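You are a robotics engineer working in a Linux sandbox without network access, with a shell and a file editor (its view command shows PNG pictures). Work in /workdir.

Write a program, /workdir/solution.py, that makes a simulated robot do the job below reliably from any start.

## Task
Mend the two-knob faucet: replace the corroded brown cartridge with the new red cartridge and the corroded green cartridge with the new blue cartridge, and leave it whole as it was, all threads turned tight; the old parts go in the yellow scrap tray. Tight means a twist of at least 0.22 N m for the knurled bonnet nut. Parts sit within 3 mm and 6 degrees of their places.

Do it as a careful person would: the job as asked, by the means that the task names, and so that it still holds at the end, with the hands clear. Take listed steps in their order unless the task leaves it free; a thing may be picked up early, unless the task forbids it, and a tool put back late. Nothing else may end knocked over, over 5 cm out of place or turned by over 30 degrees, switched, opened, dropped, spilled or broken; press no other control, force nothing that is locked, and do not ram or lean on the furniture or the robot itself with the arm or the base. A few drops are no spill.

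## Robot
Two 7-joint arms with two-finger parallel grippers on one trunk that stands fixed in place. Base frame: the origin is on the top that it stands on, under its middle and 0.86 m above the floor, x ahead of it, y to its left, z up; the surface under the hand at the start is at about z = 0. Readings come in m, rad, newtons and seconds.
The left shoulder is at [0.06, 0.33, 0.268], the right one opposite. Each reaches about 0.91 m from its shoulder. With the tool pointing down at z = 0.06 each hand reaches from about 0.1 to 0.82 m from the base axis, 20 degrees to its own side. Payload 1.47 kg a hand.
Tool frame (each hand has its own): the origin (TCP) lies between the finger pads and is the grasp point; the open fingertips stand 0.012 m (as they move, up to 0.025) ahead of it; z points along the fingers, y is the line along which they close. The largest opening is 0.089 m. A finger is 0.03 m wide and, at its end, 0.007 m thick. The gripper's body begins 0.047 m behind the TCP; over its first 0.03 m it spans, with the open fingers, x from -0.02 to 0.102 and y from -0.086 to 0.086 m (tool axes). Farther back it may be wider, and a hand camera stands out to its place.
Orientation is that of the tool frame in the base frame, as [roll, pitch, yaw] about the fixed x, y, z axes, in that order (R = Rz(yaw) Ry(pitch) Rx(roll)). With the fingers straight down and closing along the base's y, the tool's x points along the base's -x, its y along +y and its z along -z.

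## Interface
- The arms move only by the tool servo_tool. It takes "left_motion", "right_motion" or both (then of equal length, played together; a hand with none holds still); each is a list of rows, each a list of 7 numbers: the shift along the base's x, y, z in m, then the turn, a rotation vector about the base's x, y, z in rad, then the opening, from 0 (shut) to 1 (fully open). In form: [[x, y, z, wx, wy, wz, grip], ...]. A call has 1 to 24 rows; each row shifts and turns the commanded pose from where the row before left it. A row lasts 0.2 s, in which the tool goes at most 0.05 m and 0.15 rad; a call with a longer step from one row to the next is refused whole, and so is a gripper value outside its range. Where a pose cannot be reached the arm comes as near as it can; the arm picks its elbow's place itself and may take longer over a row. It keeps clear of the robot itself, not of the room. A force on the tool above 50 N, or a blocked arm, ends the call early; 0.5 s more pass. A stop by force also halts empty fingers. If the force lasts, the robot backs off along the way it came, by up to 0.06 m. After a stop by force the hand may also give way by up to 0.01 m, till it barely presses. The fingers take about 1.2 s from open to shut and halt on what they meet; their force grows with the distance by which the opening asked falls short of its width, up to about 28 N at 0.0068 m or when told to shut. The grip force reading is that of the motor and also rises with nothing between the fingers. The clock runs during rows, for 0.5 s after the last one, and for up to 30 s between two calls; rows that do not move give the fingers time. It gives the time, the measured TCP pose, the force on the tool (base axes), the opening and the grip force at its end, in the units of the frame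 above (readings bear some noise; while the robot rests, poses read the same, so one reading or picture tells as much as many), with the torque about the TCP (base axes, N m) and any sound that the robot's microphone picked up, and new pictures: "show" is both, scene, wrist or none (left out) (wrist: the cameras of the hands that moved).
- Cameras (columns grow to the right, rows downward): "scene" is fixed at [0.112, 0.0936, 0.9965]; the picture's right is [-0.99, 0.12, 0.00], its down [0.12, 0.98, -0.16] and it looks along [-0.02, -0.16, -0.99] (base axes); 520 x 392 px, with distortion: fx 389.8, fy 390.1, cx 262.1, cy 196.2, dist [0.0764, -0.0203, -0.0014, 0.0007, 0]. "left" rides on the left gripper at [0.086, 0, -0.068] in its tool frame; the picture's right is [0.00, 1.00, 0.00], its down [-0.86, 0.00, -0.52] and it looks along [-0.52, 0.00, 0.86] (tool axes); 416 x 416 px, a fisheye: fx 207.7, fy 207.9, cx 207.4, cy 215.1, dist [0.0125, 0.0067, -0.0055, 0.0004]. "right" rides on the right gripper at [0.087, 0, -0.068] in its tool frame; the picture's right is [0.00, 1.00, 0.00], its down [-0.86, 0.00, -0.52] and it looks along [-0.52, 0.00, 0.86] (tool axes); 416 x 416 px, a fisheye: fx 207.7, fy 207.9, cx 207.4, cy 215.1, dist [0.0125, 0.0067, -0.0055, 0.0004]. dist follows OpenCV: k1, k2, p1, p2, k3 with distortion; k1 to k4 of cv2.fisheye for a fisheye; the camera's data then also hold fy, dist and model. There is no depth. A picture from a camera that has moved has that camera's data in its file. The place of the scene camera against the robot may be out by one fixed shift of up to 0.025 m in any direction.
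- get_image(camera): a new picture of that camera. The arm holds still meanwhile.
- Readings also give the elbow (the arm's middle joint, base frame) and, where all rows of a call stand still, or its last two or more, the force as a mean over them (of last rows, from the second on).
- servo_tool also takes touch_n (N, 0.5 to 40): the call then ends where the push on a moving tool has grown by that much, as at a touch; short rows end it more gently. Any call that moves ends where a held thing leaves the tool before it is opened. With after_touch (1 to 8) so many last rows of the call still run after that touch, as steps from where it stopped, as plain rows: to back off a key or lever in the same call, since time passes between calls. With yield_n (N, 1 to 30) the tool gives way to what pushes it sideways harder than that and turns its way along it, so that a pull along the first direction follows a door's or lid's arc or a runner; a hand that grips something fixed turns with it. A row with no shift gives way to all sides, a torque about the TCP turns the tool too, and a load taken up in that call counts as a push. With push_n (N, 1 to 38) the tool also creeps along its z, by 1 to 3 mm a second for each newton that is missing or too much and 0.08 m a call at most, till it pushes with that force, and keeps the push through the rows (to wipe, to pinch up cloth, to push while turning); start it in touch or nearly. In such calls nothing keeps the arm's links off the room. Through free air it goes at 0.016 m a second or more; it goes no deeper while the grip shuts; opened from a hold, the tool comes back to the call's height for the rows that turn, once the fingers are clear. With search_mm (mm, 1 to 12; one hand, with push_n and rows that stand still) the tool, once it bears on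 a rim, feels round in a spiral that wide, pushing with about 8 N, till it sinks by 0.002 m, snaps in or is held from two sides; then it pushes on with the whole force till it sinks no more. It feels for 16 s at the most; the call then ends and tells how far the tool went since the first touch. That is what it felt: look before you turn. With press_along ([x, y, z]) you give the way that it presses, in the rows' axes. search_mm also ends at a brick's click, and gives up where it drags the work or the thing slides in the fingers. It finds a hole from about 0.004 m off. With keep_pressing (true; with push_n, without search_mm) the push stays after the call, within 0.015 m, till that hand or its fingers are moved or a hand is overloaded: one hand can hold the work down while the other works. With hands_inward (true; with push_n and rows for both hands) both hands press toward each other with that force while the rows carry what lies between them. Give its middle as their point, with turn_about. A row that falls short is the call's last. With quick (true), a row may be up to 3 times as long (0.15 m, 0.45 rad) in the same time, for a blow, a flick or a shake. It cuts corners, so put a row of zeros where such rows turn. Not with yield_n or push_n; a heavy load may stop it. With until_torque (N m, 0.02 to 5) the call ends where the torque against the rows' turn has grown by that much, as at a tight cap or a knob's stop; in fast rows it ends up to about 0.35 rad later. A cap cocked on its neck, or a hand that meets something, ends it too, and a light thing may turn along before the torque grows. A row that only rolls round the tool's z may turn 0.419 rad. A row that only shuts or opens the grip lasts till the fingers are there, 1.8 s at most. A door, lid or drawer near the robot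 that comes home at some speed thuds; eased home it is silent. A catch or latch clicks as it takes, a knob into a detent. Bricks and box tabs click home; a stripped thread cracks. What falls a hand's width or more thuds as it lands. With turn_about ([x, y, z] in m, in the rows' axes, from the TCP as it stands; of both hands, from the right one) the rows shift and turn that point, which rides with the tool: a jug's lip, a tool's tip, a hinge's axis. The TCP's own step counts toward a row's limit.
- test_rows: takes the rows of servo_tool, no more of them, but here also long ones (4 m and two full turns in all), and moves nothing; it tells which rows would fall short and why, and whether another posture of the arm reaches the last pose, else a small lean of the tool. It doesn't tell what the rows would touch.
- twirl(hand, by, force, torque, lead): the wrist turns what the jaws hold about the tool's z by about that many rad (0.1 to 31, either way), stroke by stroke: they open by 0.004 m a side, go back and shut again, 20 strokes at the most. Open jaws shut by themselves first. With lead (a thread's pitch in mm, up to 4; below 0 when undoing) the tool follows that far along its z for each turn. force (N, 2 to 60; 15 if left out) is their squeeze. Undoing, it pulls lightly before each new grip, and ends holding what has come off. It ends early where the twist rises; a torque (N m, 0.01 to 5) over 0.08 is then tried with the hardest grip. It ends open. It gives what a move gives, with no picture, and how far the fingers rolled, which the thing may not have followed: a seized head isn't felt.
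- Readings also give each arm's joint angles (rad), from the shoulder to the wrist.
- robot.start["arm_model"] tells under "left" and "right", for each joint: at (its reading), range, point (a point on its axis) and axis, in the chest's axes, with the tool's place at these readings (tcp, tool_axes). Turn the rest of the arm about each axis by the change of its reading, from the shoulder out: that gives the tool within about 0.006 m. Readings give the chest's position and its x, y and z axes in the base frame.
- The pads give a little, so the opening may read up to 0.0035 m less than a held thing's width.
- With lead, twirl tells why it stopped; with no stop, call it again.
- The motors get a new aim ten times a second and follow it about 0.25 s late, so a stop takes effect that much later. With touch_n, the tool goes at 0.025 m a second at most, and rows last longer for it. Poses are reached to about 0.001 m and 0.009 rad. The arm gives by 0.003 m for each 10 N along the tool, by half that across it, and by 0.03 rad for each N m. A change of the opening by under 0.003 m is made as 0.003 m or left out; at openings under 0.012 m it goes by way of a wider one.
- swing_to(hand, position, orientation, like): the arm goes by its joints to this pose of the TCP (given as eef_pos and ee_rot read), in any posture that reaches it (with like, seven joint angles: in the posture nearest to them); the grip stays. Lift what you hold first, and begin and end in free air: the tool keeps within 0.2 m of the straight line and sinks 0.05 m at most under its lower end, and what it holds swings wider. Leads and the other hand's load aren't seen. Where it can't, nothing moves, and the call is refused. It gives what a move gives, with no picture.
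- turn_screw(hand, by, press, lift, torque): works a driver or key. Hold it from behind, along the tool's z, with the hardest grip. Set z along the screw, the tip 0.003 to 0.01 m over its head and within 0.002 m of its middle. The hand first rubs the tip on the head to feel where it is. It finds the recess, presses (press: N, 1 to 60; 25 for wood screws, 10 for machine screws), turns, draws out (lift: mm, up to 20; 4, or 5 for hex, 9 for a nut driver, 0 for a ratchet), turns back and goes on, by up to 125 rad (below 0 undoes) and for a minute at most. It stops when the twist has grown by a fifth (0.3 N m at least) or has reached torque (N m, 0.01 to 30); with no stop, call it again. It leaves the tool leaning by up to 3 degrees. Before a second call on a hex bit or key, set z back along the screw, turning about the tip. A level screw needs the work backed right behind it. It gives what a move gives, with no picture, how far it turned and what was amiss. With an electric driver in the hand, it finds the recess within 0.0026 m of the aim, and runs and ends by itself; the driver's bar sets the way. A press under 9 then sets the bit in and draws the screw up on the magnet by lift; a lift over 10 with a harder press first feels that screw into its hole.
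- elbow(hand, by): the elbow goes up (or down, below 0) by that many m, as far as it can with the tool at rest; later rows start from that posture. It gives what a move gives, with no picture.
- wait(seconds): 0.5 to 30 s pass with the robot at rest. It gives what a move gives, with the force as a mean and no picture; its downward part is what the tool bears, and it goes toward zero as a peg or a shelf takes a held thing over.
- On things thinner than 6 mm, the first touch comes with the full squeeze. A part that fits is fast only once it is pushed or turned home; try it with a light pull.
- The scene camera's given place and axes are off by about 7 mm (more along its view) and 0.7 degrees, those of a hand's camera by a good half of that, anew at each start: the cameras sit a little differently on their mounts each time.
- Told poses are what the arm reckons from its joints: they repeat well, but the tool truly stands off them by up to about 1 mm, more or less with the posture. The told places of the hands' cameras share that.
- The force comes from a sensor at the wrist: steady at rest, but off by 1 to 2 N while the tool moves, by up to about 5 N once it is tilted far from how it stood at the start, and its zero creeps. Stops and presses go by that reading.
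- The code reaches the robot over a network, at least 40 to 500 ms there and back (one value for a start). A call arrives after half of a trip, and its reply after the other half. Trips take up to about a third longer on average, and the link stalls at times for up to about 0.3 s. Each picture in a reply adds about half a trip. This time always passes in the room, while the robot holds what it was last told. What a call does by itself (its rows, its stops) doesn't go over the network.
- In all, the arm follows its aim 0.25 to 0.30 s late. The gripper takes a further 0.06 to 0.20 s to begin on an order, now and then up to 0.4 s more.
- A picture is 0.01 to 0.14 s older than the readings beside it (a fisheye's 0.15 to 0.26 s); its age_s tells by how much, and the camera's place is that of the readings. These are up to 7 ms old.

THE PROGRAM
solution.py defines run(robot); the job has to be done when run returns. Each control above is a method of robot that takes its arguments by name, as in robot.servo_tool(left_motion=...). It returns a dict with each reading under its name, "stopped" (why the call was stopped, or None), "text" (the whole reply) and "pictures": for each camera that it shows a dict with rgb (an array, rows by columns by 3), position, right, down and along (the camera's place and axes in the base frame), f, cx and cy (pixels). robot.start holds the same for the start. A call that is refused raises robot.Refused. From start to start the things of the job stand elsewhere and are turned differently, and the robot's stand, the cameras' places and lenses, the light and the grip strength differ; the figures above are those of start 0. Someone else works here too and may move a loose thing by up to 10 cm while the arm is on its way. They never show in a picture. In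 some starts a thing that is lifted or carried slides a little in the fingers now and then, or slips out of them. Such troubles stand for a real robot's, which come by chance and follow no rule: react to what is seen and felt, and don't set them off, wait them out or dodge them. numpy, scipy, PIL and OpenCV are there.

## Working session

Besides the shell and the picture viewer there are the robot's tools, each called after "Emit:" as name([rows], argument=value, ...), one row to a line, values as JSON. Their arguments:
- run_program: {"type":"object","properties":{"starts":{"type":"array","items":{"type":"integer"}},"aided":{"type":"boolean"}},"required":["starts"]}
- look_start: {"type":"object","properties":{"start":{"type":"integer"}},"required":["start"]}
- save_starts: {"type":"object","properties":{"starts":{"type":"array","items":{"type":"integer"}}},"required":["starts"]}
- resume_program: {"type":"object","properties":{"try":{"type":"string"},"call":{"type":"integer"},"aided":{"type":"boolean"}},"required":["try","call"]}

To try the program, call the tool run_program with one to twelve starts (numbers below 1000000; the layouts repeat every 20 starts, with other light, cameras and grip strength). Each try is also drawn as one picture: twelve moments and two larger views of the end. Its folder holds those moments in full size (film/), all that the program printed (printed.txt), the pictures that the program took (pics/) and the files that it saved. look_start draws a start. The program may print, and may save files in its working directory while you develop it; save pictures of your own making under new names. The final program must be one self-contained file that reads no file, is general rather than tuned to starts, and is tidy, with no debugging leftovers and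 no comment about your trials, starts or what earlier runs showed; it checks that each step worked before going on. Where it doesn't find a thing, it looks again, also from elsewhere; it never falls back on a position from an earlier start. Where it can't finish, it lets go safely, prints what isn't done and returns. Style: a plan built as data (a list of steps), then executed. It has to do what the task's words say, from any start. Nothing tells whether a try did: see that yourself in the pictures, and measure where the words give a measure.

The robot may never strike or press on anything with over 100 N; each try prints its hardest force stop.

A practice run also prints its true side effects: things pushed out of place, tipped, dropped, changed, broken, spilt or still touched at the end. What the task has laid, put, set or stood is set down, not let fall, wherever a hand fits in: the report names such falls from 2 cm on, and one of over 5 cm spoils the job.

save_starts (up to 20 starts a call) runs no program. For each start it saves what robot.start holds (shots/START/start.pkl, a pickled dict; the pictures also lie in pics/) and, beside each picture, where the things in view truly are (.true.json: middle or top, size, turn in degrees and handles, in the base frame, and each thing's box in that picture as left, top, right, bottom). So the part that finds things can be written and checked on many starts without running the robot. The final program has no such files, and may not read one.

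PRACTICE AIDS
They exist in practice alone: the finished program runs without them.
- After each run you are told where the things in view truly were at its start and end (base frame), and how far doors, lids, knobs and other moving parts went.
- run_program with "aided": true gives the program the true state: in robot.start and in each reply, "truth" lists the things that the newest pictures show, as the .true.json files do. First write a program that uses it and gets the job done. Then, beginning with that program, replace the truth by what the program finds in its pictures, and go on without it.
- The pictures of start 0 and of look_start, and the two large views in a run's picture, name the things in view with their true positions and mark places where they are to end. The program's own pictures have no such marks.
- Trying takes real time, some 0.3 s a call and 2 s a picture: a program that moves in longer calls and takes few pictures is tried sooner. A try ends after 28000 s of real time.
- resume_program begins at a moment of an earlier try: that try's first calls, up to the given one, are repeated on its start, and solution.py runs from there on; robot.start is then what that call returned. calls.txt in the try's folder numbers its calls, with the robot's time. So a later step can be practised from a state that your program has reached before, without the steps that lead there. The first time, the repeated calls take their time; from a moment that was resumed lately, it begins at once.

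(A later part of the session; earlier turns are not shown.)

```bash
cd /workdir; cat src/6_handle.py src/7_job.py; cat dev/layer.py dev/ol.py
```

```text
# ---------------------------------------------------------------- taking up and putting down

HOVER = 0.045

# Grips on the body of a lying cartridge: the hand's slant towards the stem, its roll, and a cost.
# The steeply slanted ones can stand it up at once; the others can only lay it down somewhere handier.
SIDE_GRIPS = [(slant, roll, 1.2 - slant if slant > least else 8) for roll, least in ((math.pi, 0.42), (0, 0.92))
              for slant in np.arange(-0.65, 1.2, 0.1)]


def side_grip(slant, roll):
    """The tool's pose in the axes of a lying cartridge, with the fingertips just clear of the surface."""
    rot = turn(LEFT, slant - math.pi / 2) @ down(roll)
    tips = vec(0.0078 - 0.015 * abs(math.sin(slant)), 0, 0.005 + 0.015 * math.cos(slant))
    return Pose(tips - 0.025 * rot[:, 2], rot)


def top_grip(part, yaw):
    return Pose(part.kind.grip, down(yaw))


class Handler(Finder):
    """Takes parts up and puts them down."""

    def grips(self, part, arms):
        """The ways to take a part as it stands or lies."""
        if part.pose.tilt > 0.3:
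            grips = [(side_grip(slant, roll), cost) for slant, roll, cost in SIDE_GRIPS]
        elif part.kind.name == "cover":
            grips = [(top_grip(part, yaw), 0) for yaw in (0, math.pi)]
        else:
            grips = [(top_grip(part, yaw), (part.kind.name == "knob") * abs(math.cos(yaw))) for yaw in around(24)]
        return [Option(arm, part.pose @ grip, cost) for arm in arms for grip, cost in grips]

    def lower_around(self, arm, part, pose):
        """Lower the open fingers to a pose round a part."""
        arm.move(Pose(at_height(pose.pos, min(arm.aim.pos[2], pose.pos[2] + HOVER)), pose.rot))
        arm.trim()
        if arm.move(pose, touch_n=5)["stopped"]:
            if arm.pos[2] > pose.pos[2] + 0.004:
                raise Trouble(f"the fingers met something on their way round the {part.name}")
            arm.rise(0.0015)
        else:
            arm.trim()

    def shut_on(self, arm, part, width=None):
        """Shut the jaws, and check that the part is between them."""
        arm.jaws(0)
        if abs(arm.gap - (width or part.kind.width)) > 0.0065:
            if arm.gap < 0.005 or part.place != "seat":
                part.place = None
            raise Trouble(f"the jaws did not close on the {part.name}")

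    def hold(self, arm, part):
        """Note that a part now rides with the hand, midway between the jaws."""
        pos, rot = arm.pose.inverse() @ part.pose
        arm.load, arm.load_pose, arm.load_gap = part, Pose(pos * (1, 0, 1), rot), arm.gap
        part.place = "hand"

    def lift(self, arm, by, **options):
        arm.rise(by, **options)
        self.check_load(arm)

    def holder_of(self, part):
        return next((arm for arm in self.arms if arm.load is part), None)

    def pick(self, part):
        """Take a loose part up, wherever it has got to; give the hand that holds it."""
        for _ in range(4):
            if part.place == "hand":
                return self.holder_of(part)
            if part.place is None:
                self.locate(part)
            arm, pose, _ = self.reach(self.grips(part, self.arms), HOVER, part.kind.opening, but=[part])
            grip = part.pose.inverse() @ pose
            if not self.confirm(arm, part):
                part.place = None
                continue
            try:
                self.lower_around(arm, part, part.pose @ grip)
            except Trouble:
                part.place = None
                raise
            self.shut_on(arm, part, 0.0205 if part.pose.tilt > 0.3 else None)
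            self.hold(arm, part)
            self.lift(arm, 0.02, step=0.01)
            return arm
        raise Trouble(f"the {part.name} is not where it was seen")

    def spots(self, part):
        """Poses at which a part could stand free on the board or the table, with their costs, best first."""
        fitted = [self.faucet(solid + (0, 0, 0.044)) for solid in self.parts["cover"].kind.solids]
        relief = Relief(TRUNK + self.keep_out + self.solids(but=[part]) + fitted)
        clearance = cv2.distanceTransform((relief.grids[0] < 0.02).astype(np.uint8), cv2.DIST_L2, 5) * relief.CELL
        is_cover = part.kind.name == "cover"
        base = block((-0.036, 0.036), (-0.086, 0.086), (0, 0)) if is_cover else disc(part.points[:, 0].max() + 0.012, 0)
        grid = self.faucet(block((-0.2, 0.08), (-0.44, 0.28), (0, 0), pitch=0.01))
        spots = []
        for yaw in around(4) if is_cover else (0,):
            rot = self.faucet.rot @ turn(UP, yaw)
            ground = relief.under(grid[:, None] + base @ rot.T)
            cells = relief.cells(grid[:, None] + part.points @ rot.T)
            for pos, heights, room in zip(grid, ground, clearance[cells[..., 1], cells[..., 0]].min(1)):
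                if np.ptp(heights) == 0 and room > 0.012:
                    cost = (40 * max(0, 0.06 - room) + 20 * max(0, 0.23 - pos[0]) + 0.3 * abs(yaw)
                            + 3 * apart(pos, self.seat(part).pos) + (heights[0] == 0 and not is_cover))
                    spots.append((Pose(at_height(pos, heights[0]), rot), cost))
        chosen = []
        for pose, cost in sorted(spots, key=lambda spot: spot[1]):
            if len(chosen) < 12 and all(apart(pose.pos, other.pos) > 0.035 or pose.rot is not other.rot
                                        for other, _ in chosen):
                chosen.append((pose, cost))
        return chosen

    def lying_places(self, part, spots):
        """Poses in which a cartridge could lie at these spots so that it is easy to stand up, with their costs."""
        relief, hand = self.relief(), hand_points(part.kind.opening)
        for spot, cost in spots[:6]:
            for heading in around(8):
                pose = Pose(spot.pos, lean(math.pi / 2, heading)) @ upright((-0.0103, 0, -0.0135))
                if relief.room(pose(part.points) + 0.001 * UP, 0.01) > 0:
                    yield pose, 20 + cost + min(self.strain(arm, pose @ side_grip(slant, roll), hand, relief)
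                                                for arm in self.arms for slant, roll in ((0.55, math.pi), (1.05, 0)))

    def carry(self, arm, places, hover, but=()):
        """Bring the held part over the handiest of these poses; give the tool's pose for it."""
        options = [Option(arm, pose @ arm.load_pose.inverse(), cost) for pose, cost in places]
        return self.reach(options, hover, arm.load.kind.opening, but).pose

    def set_down(self, arm, pose, place):
        """Lower the held part till it stands, and let go of it."""
        part = arm.load
        arm.move(pose.raised(0.02))
        touched = arm.move(pose.raised(-0.008), touch_n=2.5)["stopped"]
        self.check_load(arm)
        if not touched or arm.pos[2] > pose.pos[2] + 0.014:
            if touched:
                self.keep_out.append(arm.pose(arm.load_pose(part.points)))
            raise Trouble(f"the {part.name} did not come down on the surface")
        part.pose = Pose(at_height(arm.pos, pose.pos[2]), pose.rot) @ arm.load_pose
        self.let_go(arm, place)

    def let_go(self, arm, place):
        """Open the jaws and rise clear of the part."""
        part, arm.load = arm.load, None
        part.place = place
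        arm.jaws(part.kind.opening)
        arm.rise(HOVER, step=0.02)

    def park(self, part):
        """Stand a part that is in a hand, or that has got lost, at a free spot."""
        if part.place is None:
            self.locate(part)
        if part.place != "hand":
            return
        arm, spots = self.holder_of(part), self.spots(part)
        if part.kind.name == "cover":
            places = spots
        else:
            places = [(spot @ upright((0, 0, 0), yaw), cost) for spot, cost in spots for yaw in around(12)]
        if arm.load_pose.rot[2, 2] > -0.95:
            places += self.lying_places(part, spots)
        self.set_down(arm, self.carry(arm, places, 0.025), "bench")
        if not self.confirm(arm, part):
            self.locate(part)

    def stand_up(self, part):
        """Get a cartridge to stand on its foot, where a hand can take it from above."""
        for _ in range(4):
            self.park(part)
            if part.pose.tilt < 0.3:
                return
            self.pick(part)
        raise Trouble(f"the {part.name} does not stay upright")

    def back_off(self):
        """After trouble, bring both hands up into free air; one that holds nothing loose opens first."""
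        for arm in self.arms:
            with suppress(Trouble):
                self.check_load(arm)
            if not arm.load and arm.gap > 0.005:
                arm.jaws(min(FULL_GAP, arm.gap + 0.012))
            if arm.load and apart(arm.pos, self.faucet.pos) < 0.07 and arm.pos[2] < 0.17:
                arm.rise(0.03, step=0.004, yield_n=1.5)
            if arm.pos[2] < 0.16:
                arm.move(Pose(at_height(arm.pos, 0.16), arm.aim.rot), step=0.02)


# ---------------------------------------------------------------- the work on the faucet

STROKE = 5.2            # rad that the wrist turns a nut with one grip
LEAD = 0.00024          # m that a nut moves for each rad
TIGHT = 0.42            # N m at the wrist, well over the 0.22 that are asked


class Plumber(Handler):
    """The steps of the job; each can be begun again from whatever state a failed attempt has left."""

    def take_hold(self, part, hover=HOVER, arms=None):
        """Grip a part on its seat; give the hand."""
        arm, pose, _ = self.reach(self.grips(part, arms or self.arms), hover, part.kind.opening, but=self.fitted(part))
        self.lower_around(arm, part, pose)
        self.shut_on(arm, part)
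        return arm

    def fitted(self, part):
        """A part, with those on its valve that lie between the fingers when it is gripped."""
        return [part] + [other for other in self.parts.values()
                         if other.side == part.side and other.place == "seat" and other.kind.name == "cartridge"]

    def hold_board(self, arm):
        """Poise a hand over its own side of the faucet: over the knob, or else astride the bare stem."""
        on_knob = self.parts["red knob" if arm.sign > 0 else "blue knob"].place == "seat"
        rot = self.faucet.rot @ turn(AHEAD, -arm.sign * 0.45) @ down(-arm.sign * math.pi / 2)
        spot = self.faucet((0, arm.sign * VALVE, 0.122) if on_knob else (0, arm.sign * (VALVE + 0.004), 0.089))
        pose = Pose(spot - rot @ (0.015, 0, 0.025), rot)
        self.rest(self.other(arm))
        arm.asked_gap = 0.0 if on_knob else 0.022
        if not self.travel(arm, pose.raised(0.035), [pose]):
            raise Trouble("no hand finds a way to hold the faucet down")
        arm.move(pose.raised(0.006))

    def pull_knob(self, knob):
        """Pull a knob off while the other hand holds the faucet down."""
        self.sight_faucet()
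        arm = self.arms[knob.side > 0]
        helper, grip = self.other(arm), top_grip(knob, -arm.sign * math.pi / 2)
        self.hold_board(helper)
        arm.asked_gap = knob.kind.opening
        if not self.travel(arm, (knob.pose @ grip).raised(HOVER), [knob.pose @ grip]):
            raise Trouble(f"no hand finds a way to the {knob.name}")
        self.confirm(arm, knob)
        self.lower_around(arm, knob, knob.pose @ grip)
        if not helper.rise(-0.02, touch_n=3)["stopped"]:
            raise Trouble("the helping hand did not find the faucet")
        helper.stay(6, push_n=25, keep_pressing=True, press_along=[0, 0, -1])
        self.shut_on(arm, knob)
        self.hold(arm, knob)
        try:
            self.lift(arm, 0.034, step=0.0025)
        finally:
            helper.path([helper.pose.raised(0.04), Pose(helper.pos + (0, helper.sign * 0.15, 0.1), helper.aim.rot)])
        if arm.force[2] < -6:
            arm.load, knob.place = None, "seat"
            raise Trouble(f"the {knob.name} did not come off")

    def lift_cover(self, cover):
        arm = self.take_hold(cover)
        self.hold(arm, cover)
        self.lift(arm, 0.08, step=0.012)

    def unscrew(self, nut):
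        """Undo a nut stroke by stroke, till a light tug shows that it is free, and lift it over the stem."""
        self.sight_faucet()
        arm = self.take_hold(nut)
        for stroke in range(8):
            self.regrip(arm, nut, 1, min(stroke * STROKE * LEAD, 0.005))
            arm.roll(STROKE, 1.4 * STROKE * LEAD)
            arm.rise(0.003)
            if arm.force[2] > -2.5:
                nut.pose = upright(at_height(arm.pos, arm.pos[2] - nut.kind.grip[2]))
                self.hold(arm, nut)
                return self.lift(arm, 0.05, step=0.012)
        raise Trouble(f"the {nut.name} does not come off")

    def regrip(self, arm, nut, way, height):
        """Open, wind the wrist back for a stroke in this direction, and grip the nut at a height above its seat."""
        pos = self.seat(nut)(nut.kind.grip) + (height - 0.0015) * UP
        arm.jaws(nut.kind.opening)
        arm.move(Pose(pos, levelled(arm.aim.rot)))
        arm.wind_back(way)
        arm.trim()
        self.shut_on(arm, nut)

    def pull_cartridge(self, cartridge):
        self.sight_faucet()
        arm = self.take_hold(cartridge)
        self.hold(arm, cartridge)
        self.lift(arm, 0.036, step=0.004, yield_n=1.5)

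    def take_off(self, part):
        """Take a part off the faucet and stand it aside."""
        if part.place == "seat":
            {"knob": self.pull_knob, "cover": self.lift_cover, "nut": self.unscrew,
             "cartridge": self.pull_cartridge}[part.kind.name](part)
        self.park(part)

    def in_tray(self, part):
        tray = self.parts["tray"]
        return np.all(np.abs(tray.pose.inverse()(part.pose(part.points))[:, :2]) < tray.points.max(0)[:2])

    def scrap(self, old):
        """Draw an old cartridge out and stand it in the tray."""
        tray = self.parts["tray"]
        if old.place == "seat":
            self.pull_cartridge(old)
        elif old.place != "hand":
            self.stand_up(old)
        arm = self.pick(old)
        for _ in range(3):
            if tray.place is None:
                self.locate(tray)
            others = [part.pose.pos for part in self.parts.values() if part.place == "tray"]
            spots = [tray.pose((x, y, TRAY_FLOOR)) for x in (-0.012, 0.012) for y in (-0.027, 0.027)]
            places = [(upright(spot, yaw), 0) for spot in spots for yaw in around(12)
                      if all(apart(spot, other) > 0.035 for other in others)]
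            pose = self.carry(arm, places, 0.08, but=[tray])
            within = tray.pose.inverse() @ pose
            if self.confirm(arm, tray):
                return self.set_down(arm, tray.pose @ within, "tray")
            tray.place = None
        raise Trouble("the tray is not where it was seen")

    def bring(self, part, yaws, hover):
        """Fetch a loose part and hold it over its seat; give the hand and its pose once the part is down."""
< truncated lines 318-344 >
...rt])
        arm.trim()
        arm.move(pose.raised(-0.006), touch_n=3)
        heard = arm.stay(8, push_n=force)["text"]
        arm.move(pose.raised(0.008))
        arm.move(pose.raised(-0.006), touch_n=3)
        proud = arm.pos[2] - pose.pos[2]
        arm.move(pose.raised(0.03))
        return proud, heard

    def insert(self, new):
        """Put a new cartridge into its valve and press it home."""
        if new.place != "seat":
            self.stand_up(new)
            arm, pose = self.bring(new, [(yaw, 0) for yaw in around(12)], 0.04)
            self.feel_in(arm, pose, 0.008, 22)
            self.leave_seated(arm)
        if abs(self.press(new, 25)[0]) > 0.002:
            self.take_off(new)
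            raise Trouble(f"the {new.name} does not sit home")

    def screw_on(self, nut):
        """Set a nut on its thread, run it down and turn it tight."""
        if nut.place == "seat":
            self.sight_faucet()
            arm = self.take_hold(nut)
        else:
            arm, pose = self.bring(nut, [(yaw, 0) for yaw in around(12)], 0.062)
            arm.wind_back(-1)
            pose = Pose(self.seat(nut).pos - arm.aim.rot @ arm.load_pose.pos, arm.aim.rot)
            arm.move(Pose(at_height(pose.pos, arm.aim.pos[2]), pose.rot))
            self.feel_in(arm, pose, 0.0055, 8)
            arm.load, nut.place, nut.pose = None, "seat", self.seat(nut)
        for stroke in range(7):
            if stroke or arm.sign * arm.joints[6] < 2.5:
                self.regrip(arm, nut, -1, max(0.004 - stroke * STROKE * LEAD, 0))
            if "torque" in (arm.roll(-STROKE, until_torque=0.15, push_n=3)["stopped"] or ""):
                break
        twist = self.tighten(arm, nut)
        arm.jaws(nut.kind.opening)
        arm.rise(0.06, step=0.02)
        if twist < 0.3:
            self.take_off(nut)
            raise Trouble(f"the {nut.name} does not get tight")

    def tighten(self, arm, nut):
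        """Turn a run-down nut in small steps; give the greatest twist that it took."""
        self.regrip(arm, nut, -1, -0.001)
        twist = 0.0
        for _ in range(25):
            arm.roll(-0.05)
            twist = max(twist, arm.torque[2])
            if twist >= TIGHT:
                break
        return twist

    def fit_cover(self, cover):
        """Lower the cover over the stems, and centre it in its play."""
        if cover.place == "seat":
            self.take_off(cover)
        arm, pose = self.bring(cover, [(0, 0)], 0.082)
        self.feel_in(arm, pose, 0.003, 8)
        arm.move(Pose(at_height(pose.pos, arm.pos[2] + 0.0005), pose.rot), touch_n=4)
        self.leave_seated(arm)

    def fit_knob(self, knob):
        """Set a knob on its stem and press it till it snaps on."""
        if knob.place != "seat":
            arm, pose = self.bring(knob, [(yaw, abs(yaw)) for yaw in around(24)], 0.036)
            self.feel_in(arm, pose, 0.009, 8)
            self.leave_seated(arm)
        proud, heard = self.press(knob, 38)
        if abs(proud) > 0.002 or not ("snap" in heard or self.is_fast(knob)):
            self.take_off(knob)
            raise Trouble(f"the {knob.name} does not snap on")

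    def is_fast(self, knob):
        """Try a seated knob with a light pull."""
        arm = self.take_hold(knob)
        before = arm.force[2]
        arm.rise(0.002)
        pull = before - arm.force[2]
        arm.rise(-0.002)
        arm.jaws(knob.kind.opening)
        arm.rise(HOVER, step=0.02)
        return pull > 2

    def inspect(self):
        """Look at the finished faucet and at the tray, and take the hands away."""
        self.sight_faucet()
        for arm in self.arms:
            self.rest(arm)


PLAN = [
    ("survey",),
    ("stand_up", "red cartridge"), ("stand_up", "blue cartridge"),
    ("take_off", "blue knob"), ("take_off", "red knob"), ("take_off", "cover"),
    ("take_off", "red nut"), ("scrap", "brown cartridge"), ("insert", "red cartridge"), ("screw_on", "red nut"),
    ("take_off", "blue nut"), ("scrap", "green cartridge"), ("insert", "blue cartridge"), ("screw_on", "blue nut"),
    ("fit_cover", "cover"), ("fit_knob", "red knob"), ("fit_knob", "blue knob"),
    ("inspect",),
]
ATTEMPTS = 5


def attempt(plumber, action, *names):
    """Do one step, backing off and beginning it again after trouble; tell whether it got done."""
    for _ in range(ATTEMPTS):
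        try:
            getattr(plumber, action)(*(plumber.parts[name] for name in names))
            return True
        except (Trouble, plumber.robot.Refused) as trouble:
            print(f"{action} {' '.join(names)}: {trouble}")
            with suppress(Trouble, plumber.robot.Refused):
                plumber.back_off()
    return False


def run(robot):
    plumber = Plumber(robot)
    for done, step in enumerate(PLAN):
        if not attempt(plumber, *step):
            for arm in plumber.arms:
                if arm.load:
                    attempt(plumber, "park", arm.load.name)
            print("Not done:", "; ".join(" ".join(step) for step in PLAN[done:]))
            return
    print("The faucet is mended.")


# ================================================================ practice layer
import pickle, time, traceback, functools, os, sys
np.set_printoptions(precision=4, suppress=True, linewidth=250, legacy='1.25')
LOG = open('log.txt', 'a', buffering=1)
def log(*a): print(*a, file=LOG)
DEPTH = [0]; NCALL = [0]; NVIEW = [0]; TRUTH = {}; B = [None]
TN = {'cover': 'chrome spout cover', 'tray': 'yellow scrap tray', 'red knob': 'red faucet knob', 'blue knob': 'blue faucet knob',
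      'red nut': 'knurled bonnet nut', 'blue nut': 'knurled bonnet nut', 'red cartridge': 'new red cartridge', 'blue cartridge': 'new blue cartridge',
      'brown cartridge': 'corroded brown cartridge', 'green cartridge': 'corroded green cartridge'}
MID = {'cover': (-0.034, 0, 0.052), 'tray': (0, 0, 0.011), 'knob': (0, 0, 0.016), 'nut': (0, 0, 0.0085), 'cartridge': (0, 0, 0.03)}
def ind(): return '  ' * DEPTH[0]
def true_of(part, near):
    c = [t for t in B[0].readings.get('truth') or [] if t['name'] == TN[part.name]]
    return min(c, key=lambda t: np.linalg.norm(vec(*t['centre']) - near)) if c else None
def err(part, pose):
    if pose is None: return 'no pose'
    m = pose(MID[part.kind.name]); t = true_of(part, m)
    s = '%s tilt %.0f' % (np.round(m, 3), math.degrees(pose.tilt))
    return s + (' ERR %s ttilt %s tyaw %s' % (np.round((m - t['centre']) * 1000, 1), t.get('tilt'), t.get('yaw')) if t else '')
class Spy:
    def __init__(self, robot): self.r = robot; self.start = robot.start; self.Refused = robot.Refused
    def __getattr__(self, name):
        def f(**k):
            try: reply = getattr(self.r, name)(**k)
            except self.r.Refused as e:
                log(ind(), 'REFUSED', name, e); raise
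            NCALL[0] += 1
            if name == 'test_rows':
                if 'fall short' in reply['text']: log(ind(), '  test:', reply['text'][:200].replace('\n', ' '))
            elif name not in ('wait', 'get_image'):
                h = 'left' if 'left_motion' in k or k.get('hand') == 'left' else 'right'
                rows = np.array(k.get(h + '_motion', [[0] * 7]))
                extra = [x for x in reply['text'].split('\n') if not x.startswith(('left_', 'right_', 'chest', 'time', 'stopped', 'taken', 'stops so', 'left joints', 'right joints'))]
                st = (reply['stopped'] or '').replace('the force on the tool changed by as much as was asked', 'TOUCH').split('; the commanded')[0]
                log(ind(), '#%d' % NCALL[0], h[0], 't%.0f' % reply['time'], name if name != 'servo_tool' else '', len(rows), {a: b for a, b in k.items() if 'motion' not in a} or '',
                    np.array(reply[h + '_eef_pos']), 'j7 %.2f' % reply[h + '_joint angles'][6], 'F', reply[h + '_wrist_force'], 'Tz', reply[h + '_ft_torque'][2], 'g', reply[h + '_finger_gap'], st[:150], str(extra)[:200] if extra else '')
            return reply
        return f
def trace(cls, name, after=None):
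    inner = getattr(cls, name)
    @functools.wraps(inner)
    def outer(self, *a, **k):
        desc = ' '.join(x.name if isinstance(x, Part) else x.side if isinstance(x, Arm) else x if isinstance(x, str) else '' for x in a)
        log(ind() + '>', name, desc, 'cpu%.0f' % time.process_time()); DEPTH[0] += 1
        try: out = inner(self, *a, **k)
        except Trouble as e:
            log(ind(), 'TROUBLE', e); raise
        finally: DEPTH[0] -= 1
        if after: log(ind() + '<', name, after(self, out, *a))
        return out
    setattr(cls, name, outer)
def ferr(b, *_):
    t = [t for t in b.readings.get('truth') or [] if t['name'] == 'faucet body']
    return '%s yaw %.3f' % (b.faucet.pos, rotvec(b.faucet.rot)[2]) + (' ERR %s tyaw %s' % (np.round((b.faucet.pos - t[0]['centre'])[:2] * 1000, 1), t[0]['yaw']) if t else '')
LAST = [None]
_view = Arm.view
def view(self):
    v = _view(self); NVIEW[0] += 1; LAST[0] = v
    pickle.dump({'pic': v.picture, 'rot': v.tool, 'pos': self.pos, 'side': self.side, 'err': self.camera_error, 'gains': self.camera_gains, 'gap': self.gap,
                 'truth': self.readings.get('truth'), 'faucet': B[0].faucet and tuple(B[0].faucet),
                 'parts': {n: (p.place, p.pose and tuple(p.pose)) for n, p in B[0].parts.items()}}, open('v%03d.pkl' % NVIEW[0], 'wb'))
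    log(ind(), 'view', NVIEW[0], ('HELD ' + self.load.name + ' ' + err(self.load, self.pose @ self.load_pose)) if self.load else '')
    return v
Arm.view = view
for n in ('survey', 'stand_up', 'take_off', 'scrap', 'insert', 'screw_on', 'fit_cover', 'fit_knob', 'inspect', 'pick', 'park', 'set_down', 'take_hold', 'hold_board',
          'lower_around', 'bring', 'feel_in', 'regrip', 'back_off', 'rest'):
    if n != 'rest': trace(Plumber, n)
for n in ('tighten', 'is_fast'): trace(Plumber, n, lambda b, out, *a: out)
trace(Plumber, 'press', lambda b, out, *a: (round(out[0], 4), 'snap' in out[1]))
trace(Plumber, 'sight_faucet', ferr)
trace(Plumber, 'calibrate', lambda b, out, arm, views: '%s cam %s gains %s' % (ferr(b), np.round(arm.camera_error * 1000, 1), np.round(arm.camera_gains, 2)))
trace(Plumber, 'locate', lambda b, out, part: err(part, part.pose))
trace(Plumber, 'ranked', lambda b, out, part, views: [('%.2f' % support(views, part.kind.marks, p), err(part, p)) for p in out])
trace(Plumber, 'confirm', lambda b, out, arm, part: (out, 'q %.2f' % LAST[0].quality(part.kind.marks, part.pose), err(part, part.pose)))
def save_state(b, index):
    pickle.dump({'index': index, 'calls': NCALL[0], 'faucet': b.faucet and tuple(b.faucet), 'keep_out': b.keep_out, 'model': b.readings['arm_model'],
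                 'parts': {n: (p.place, p.pose and tuple(p.pose)) for n, p in b.parts.items()},
                 'arms': [dict(aim=tuple(a.aim), asked_gap=a.asked_gap, camera_error=a.camera_error, camera_gains=a.camera_gains, resting=a.resting) for a in b.arms]},
                open('state%02d.pkl' % index, 'wb'))
_attempt = attempt
def attempt(plumber, *step):
    B[0] = plumber
    if step in FULL_PLAN: save_state(plumber, FULL_PLAN.index(step))
    log('=====', step, 'calls', NCALL[0], 't', plumber.readings['time'], 'real', time.strftime('%H:%M:%S'))
    return _attempt(plumber, *step)
FULL_PLAN = list(PLAN)
_run = run
def run(robot):
    global PLAN
    spy = Spy(robot)
    if globals().get('RESUME'):
        st = pickle.load(open(RESUME, 'rb')); spy.start = dict(robot.start, arm_model=st['model']); NCALL[0] = st['calls']
        PLAN = PLAN[st['index']:]; init = Plumber.__init__
        def again(b, r):
            init(b, r); b.faucet, b.keep_out = Pose(*st['faucet']), st['keep_out']
            for n, (place, pose) in st['parts'].items(): b.parts[n].place, b.parts[n].pose = place, pose and Pose(*pose)
            for a, d in zip(b.arms, st['arms']): a.__dict__.update(d); a.aim = Pose(*a.aim)
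        Plumber.__init__ = again
    if globals().get('UNTIL'): PLAN = [s for s in PLAN if FULL_PLAN.index(s) < UNTIL]
    try: _run(spy)
    except Exception:
        traceback.print_exc(); traceback.print_exc(file=LOG)
    log('END', time.strftime('%H:%M:%S'))
import pickle,time,json,glob,os,sys
for f in sorted(glob.glob('/workdir/src/[1-7]_*.py')): exec(compile(open(f).read(),f,'exec'))
np.set_printoptions(precision=4,suppress=True,linewidth=200,legacy='1.25')
class Fake:
    Refused=RuntimeError
    def __init__(s,n): s.start=pickle.load(open(f'/workdir/shots/{n%20}/start.pkl','rb'))
def load(run,cls=None):
    n=int(run.split('start')[-1]); D=pickle.load(open(f'/workdir/runs/{run}/views.pkl','rb')); T=D['truth']
    b=(cls or Finder)(Fake(n)); V=D['views']
    vs=[View(d['pic'],d['rot']) for d in V]
    p=b.faucet_in(vs[:2]) or b.faucet_in(vs[:2]+vs[-4:]); b.set_faucet(p); out=[]; b.est=[]
    for arm in b.arms[::-1]:
        out+=b.calibrate(arm,[v for v,d in zip(vs,V) if d['tag'] in ('cal','sweep','start') and d['side']==arm.side]); b.est.append(b.faucet)
    return b,out,T
RUNS=['015_start0','015_start4']+[os.path.basename(r) for r in sorted(glob.glob('/workdir/runs/016_*'))]

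def overlay(view,marks,pose,half=30,z=5,line=True):
    c=np.round(view.project(pose(marks[0].points.mean(0)))).astype(int); M=np.array([[z,0,-(c[0]-half)*z+0.],[0,z,-(c[1]-half)*z]])
    im=cv2.warpAffine(np.clip(view.picture['rgb']*view.gains,0,255).astype(np.uint8),M,(2*half*z,)*2,flags=cv2.INTER_CUBIC)[:,:,::-1].copy()
    for m in marks:
        if m.weight>=0 and line: cv2.polylines(im,[cv2.convexHull(np.round(view.project(pose(m.points))*z+M[:,2]).astype(np.int32))],True,(0,255,0),1)
    cv2.putText(im,'%.2f'%view.quality(marks,pose),(2,12),0,0.45,(255,255,0),1)
    return im
def sheet(ims,cols):
    while len(ims)%cols: ims.append(np.zeros_like(ims[0]))
    cv2.imwrite('/workdir/dev/m.png',np.vstack([np.hstack(ims[i:i+cols]) for i in range(0,len(ims),cols)]))
_ALL=None
def quick(run,cls=None):
    global _ALL
    if _ALL is None: _ALL=pickle.load(open('/workdir/dev/all.pkl','rb'))
    D=_ALL[run]; b=(cls or Finder)(Fake(int(run.split('start')[-1]))); b.set_faucet(Pose(*D['faucet']))
    for a,(e,g) in zip(b.arms,D['err']): a.camera_error,a.camera_gains=e,g
    return b,[View(p,t,*D['err'][s]) for (p,t),s in zip(D['views'],D['sides'])],D['T']
def state(run,index,joints=None):
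    st=pickle.load(open(f'/workdir/runs/{run}/state{index:02d}.pkl','rb')); f=Fake(int(run.split('start')[-1])); f.start['arm_model']=st['model']
    b=Plumber(f); b.faucet,b.keep_out=Pose(*st['faucet']),st['keep_out']
    for n,(place,pose) in st['parts'].items(): b.parts[n].place,b.parts[n].pose=place,pose and Pose(*pose)
    for a,d in zip(b.arms,st['arms']):
        a.__dict__.update(d); a.aim=Pose(*a.aim); q=a.chain.posture(a.aim)
        if q is not None: b.readings[a.side+'_joint angles']=q
    return b
def vload(run,i):
    d=pickle.load(open(f'/workdir/runs/{run}/v{i:03d}.pkl','rb')); v=View(d['pic'],d['rot'],d['err'],d['gains']); v.d=d; return v
```

```bash
cd /workdir; sed -n 120,165p src/7_job.py; ls runs; dev/L 021_start6 "===== ('insert', 'red" | head -80
```

```text
                      if all(apart(spot, other) > 0.035 for other in others)]
            pose = self.carry(arm, places, 0.08, but=[tray])
            within = tray.pose.inverse() @ pose
            if self.confirm(arm, tray):
                return self.set_down(arm, tray.pose @ within, "tray")
            tray.place = None
        raise Trouble("the tray is not where it was seen")

    def bring(self, part, yaws, hover):
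        """Fetch a loose part and hold it over its seat; give the hand and its pose once the part is down."""
        if part.place != "hand":
            self.sight_faucet()
        arm = self.pick(part)
        places = [(self.seat(part) @ upright((0, 0, 0), yaw), cost) for yaw, cost in yaws]
        return arm, self.carry(arm, places, hover, but=self.fitted(part))

    def feel_in(self, arm, pose, within, push):
        """Lower the held part, feeling for the way in, till it is within this much of its seat."""
        arm.trim()
        arm.move(pose.raised(-0.004), touch_n=2.5)
        for searches in range(4):
            self.check_load(arm)
            if arm.pos[2] < pose.pos[2] + within:
                return
            if searches < 3:
                arm.stay(3, push_n=push, search_mm=3)
        raise Trouble(f"the {arm.load.name} does not go onto its seat")

    def leave_seated(self, arm):
        arm.load.pose = self.seat(arm.load)
        self.let_go(arm, "seat")

    def press(self, part, force):
        """Press on a seated part's top with shut fingers; give how far it then stands proud, and what was heard."""
        top = self.seat(part)((0, 0, part.points[:, 2].max() + tip_reach(0)))
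        options = [Option(arm, Pose(top, down(yaw))) for arm in self.arms for yaw in around(12)]
        arm, pose, _ = self.reach(options, 0.03, 0.0, but=[part])
        arm.trim()
        arm.move(pose.raised(-0.006), touch_n=3)
        heard = arm.stay(8, push_n=force)["text"]
        arm.move(pose.raised(0.008))
        arm.move(pose.raised(-0.006), touch_n=3)
        proud = arm.pos[2] - pose.pos[2]
        arm.move(pose.raised(0.03))
        return proud, heard

002_start14
003_start0
004_start0
005_start0
006_start0
007_start0
008_start1
008_start2
008_start3
008_start6
009_start11
009_start15
009_start26
009_start28
009_start6
009_start8
010_start15
011_start15
012_start15
013_start15
014_start0
015_start0
015_start4
016_start21
016_start22
016_start25
016_start27
016_start29
016_start32
016_start34
016_start36
016_start37
016_start39
017_start25
018_start0
018_start14
018_start4
018_start7
019_start0
019_start14
019_start6
019_start7
020_start0
021_start0
021_start14
021_start6
021_start7
===== ('insert', 'red cartridge') calls 321 t 512.3 real 19:08:23
> insert red cartridge
  > stand_up red cartridge
    > park red cartridge
  > bring red cartridge 
    > sight_faucet 
       #323 l t515 6 [0.3585 0.0301 0.1898] j7 -2.10 F [-0.4, 0.2, -0.2] Tz -0.01 g 0.0376 
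       view 47 
       #327 l t518 5 [0.3582 -0.0902 0.1898] j7 -2.47 F [-0.5, 0.3, -0.1] Tz -0.01 g 0.0376 
       view 48 
    < sight_faucet [0.3365 -0.0271 0. ] yaw 0.007 ERR [2.5 -1.1] ty -89.0
    > pick red cartridge
       #331 l t523 6 [0.2664 -0.1778 0.1121] j7 -2.34 F [-0.4, 0.1, -0.1] Tz -0.01 g 0.0376 
      > confirm left red cartridge
         view 49 
      < confirm (True, 'q 0.71', '[0.269 -0.176 0.042] tilt 0 ERR [2.6 -1.1 -0.] tt 0 ty 45.0')
      > lower_around left red cartridge 
         #334 l t526 1 [0.2691 -0.1756 0.1123] j7 -2.35 F [-0.4, 0.1, -0.3] Tz 0.0 g 0.0376 
         #335 l t527 1 [0.2691 -0.1756 0.1121] j7 -2.35 F [-0.4, 0.2, -0.1] Tz 0.0 g 0.0376 
         #336 l t528 1 [0.268 -0.1764 0.1124] j7 -2.35 F [-0.4, 0.2, -0.2] Tz -0.02 g 0.0376 
         #337 l t530 1 {'touch_n': 5} [0.2682 -0.1761 0.0672] j7 -2.39 F [-0.5, 0.2, -0.1] Tz -0.01 g 0.0376 
         #338 l t532 1 [0.2684 -0.1761 0.0674] j7 -2.39 F [-0.5, 0.1, -0.1] Tz -0.01 g 0.0376 
       #339 l t533 1 [0.2683 -0.1762 0.0674] j7 -2.39 F [-0.5, 0.1, -0.1] Tz -0.01 g 0.0148 
       #340 l t535 3 [0.2683 -0.1757 0.0884] j7 -2.37 F [-0.6, 0.2, -0.3] Tz -0.01 g 0.0148 
     #342 l t538 9 [0.3359 0.0237 0.1468] j7 -2.04 F [-0.6, 0.0, 0.0] Tz -0.02 g 0.0148 
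  > feel_in left 
     #343 l t540 1 {'touch_n': 2.5} [0.3359 0.0238 0.1272] j7 -2.08 F [-0.3, 0.7, -3.7] Tz -0.02 g 0.0148 TOUCH 
     #344 l t550 3 {'push_n': 22, 'search_mm': 3} [0.3394 0.0269 0.1114] j7 -2.12 F [0.2, -0.5, -5.0] Tz 0.01 g 0.0148 it sank and bears again, or is held from two sides ['the left tool went since the
   #345 l t552 1 [0.3394 0.0269 0.1113] j7 -2.12 F [-0.4, 0.3, -0.1] Tz 0.0 g 0.0376 
   #346 l t554 3 [0.3405 0.0269 0.159] j7 -2.05 F [-0.2, 0.1, -0.3] Tz -0.02 g 0.0376 
  > press red cartridge 
     #348 l t556 3 [0.3371 0.0241 0.1675] j7 -2.01 F [-0.3, 0.3, -0.3] Tz -0.02 g 0.0 
     #349 l t557 1 [0.3356 0.0233 0.1664] j7 -2.01 F [-0.2, 0.2, -0.2] Tz -0.01 g 0.0 
     #350 l t558 1 [0.3361 0.0244 0.1663] j7 -2.01 F [-0.3, 0.3, -0.1] Tz -0.02 g 0.0 
     #351 l t560 1 {'touch_n': 3} [0.3364 0.0244 0.1421] j7 -2.05 F [-0.1, 0.6, 0.5] Tz -0.01 g 0.0 TOUCH 
     #352 l t563 8 {'push_n': 25} [0.3363 0.0223 0.1412] j7 -2.06 F [-8.6, 7.5, 23.4] Tz -0.05 g 0.0 
     #353 l t564 1 [0.3364 0.0228 0.1412] j7 -2.05 F [-4.6, 1.6, 16.7] Tz -0.04 g 0.0 
     #354 l t565 1 {'touch_n': 3} [0.3368 0.0244 0.1412] j7 -2.05 F [-0.4, 0.6, 0.8] Tz -0.01 g 0.0 TOUCH 
     #355 l t566 1 [0.3354 0.0249 0.1653] j7 -2.00 F [-0.2, 0.0, -0.3] Tz -0.02 g 0.0 
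  < press (0.0054, False)
  > take_off red cartridge
    > sight_faucet 
       #357 l t568 3 [0.355 0.0345 0.1902] j7 -2.04 F [-0.2, 0.2, -0.4] Tz -0.02 g 0.0 
       view 50 
       #361 l t572 5 [0.3568 -0.0862 0.1899] j7 -1.90 F [-0.2, 0.2, 0.1] Tz -0.02 g 0.0 
       view 51 
    < sight_faucet [0.3365 -0.0262 0. ] yaw 0.000 ERR [1.5 -1.2] ty -90.0
    > take_hold red cartridge
       #365 l t576 5 [0.3356 0.0263 0.1524] j7 -2.53 F [-0.3, 0.2, -0.1] Tz -0.01 g 0.038 
      > lower_around left red cartridge 
         #366 l t577 1 [0.3356 0.0262 0.1523] j7 -2.53 F [-0.3, 0.1, 0.0] Tz -0.01 g 0.038 
         #367 l t578 1 [0.3366 0.0244 0.1524] j7 -2.54 F [-0.2, 0.4, -0.3] Tz -0.01 g 0.038 
         #368 l t580 1 [0.3368 0.0257 0.1511] j7 -2.54 F [-0.1, 0.2, -0.1] Tz -0.02 g 0.038 
         #369 l t582 1 {'touch_n': 5} [0.3362 0.0253 0.1067] j7 -2.28 F [0.1, 0.3, -0.7] Tz -0.01 g 0.038 
         #370 l t583 1 [0.3372 0.0252 0.1066] j7 -2.30 F [-0.1, 0.3, -0.3] Tz -0.01 g 0.038 
         #371 l t584 1 [0.3359 0.0245 0.1065] j7 -2.34 F [-0.2, 0.2, -0.1] Tz -0.01 g 0.038 
       #372 l t586 1 [0.3363 0.0251 0.108] j7 -2.35 F [-2.7, 4.7, 6.0] Tz -0.03 g 0.0148 
     #373 l t589 9 {'yield_n': 1.5} [0.3359 0.025 0.1435] j7 -2.55 F [-0.2, 0.1, -0.5] Tz -0.01 g 0.0148 
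    > park red cartridge
       #375 l t593 14 [0.2527 0.0338 0.0927] j7 -1.22 F [0.0, 0.4, -0.2] Tz -0.01 g 0.0148 
      > set_down left bench
         #376 l t594 1 [0.2523 0.034 0.0882] j7 -1.23 F [0.1, 0.2, -0.4] Tz 0.0 g 0.0148 
         #377 l t596 1 {'touch_n': 2.5} [0.2522 0.0331 0.0644] j7 -1.24 F [-0.6, 0.6, 0.7] Tz -0.01 g 0.0148 TOUCH 
         #378 l t597 1 [0.2526 0.0339 0.0641] j7 -1.24 F [-0.3, 0.3, -0.1] Tz -0.01 g 0.0376 
         #379 l t599 3 [0.2524 0.0335 0.1093] j7 -1.20 F [-0.1, 0.3, -0.2] Tz -0.02 g 0.0376 
      > confirm left red cartridge
         view 52 
      < confirm (True, 'q 0.70', '[0.252 0.031 0.042] tilt 0 ERR [-0.2 -0.5 0.] tt 0 ty 135.0')
   TROUBLE the red cartridge does not sit home
> back_off 
   #382 r t602 1 [0.3292 -0.4403 0.2999] j7 -2.01 F [-0.4, -0.9, -0.1] Tz 0.02 g 0.034 
   #383 l t603 1 [0.2523 0.0334 0.1093] j7 -1.20 F [0.0, 0.5, -0.4] Tz -0.02 g 0.0496 
   #384 l t605 3 [0.2523 0.0342 0.1603] j7 -1.18 F [-0.3, 0.4, 0.0] Tz -0.01 g 0.0496 
> insert red cartridge
  > stand_up red cartridge
    > park red cartridge
  > bring red cartridge 
    > sight_faucet 
       #386 r t607 3 [0.3292 -0.4403 0.2999] j7 -2.01 F [-0.3, -0.9, 0.0] Tz 0.02 g 0.034 
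       #387 l t608 elbow 1 {'hand': 'left', 'by': 0.0637012377519629} [0.2528 0.0345 0.1598] j7 -0.81 F [-0.2, 0.2, -0.2] Tz -0.01 g 0.0496 
```

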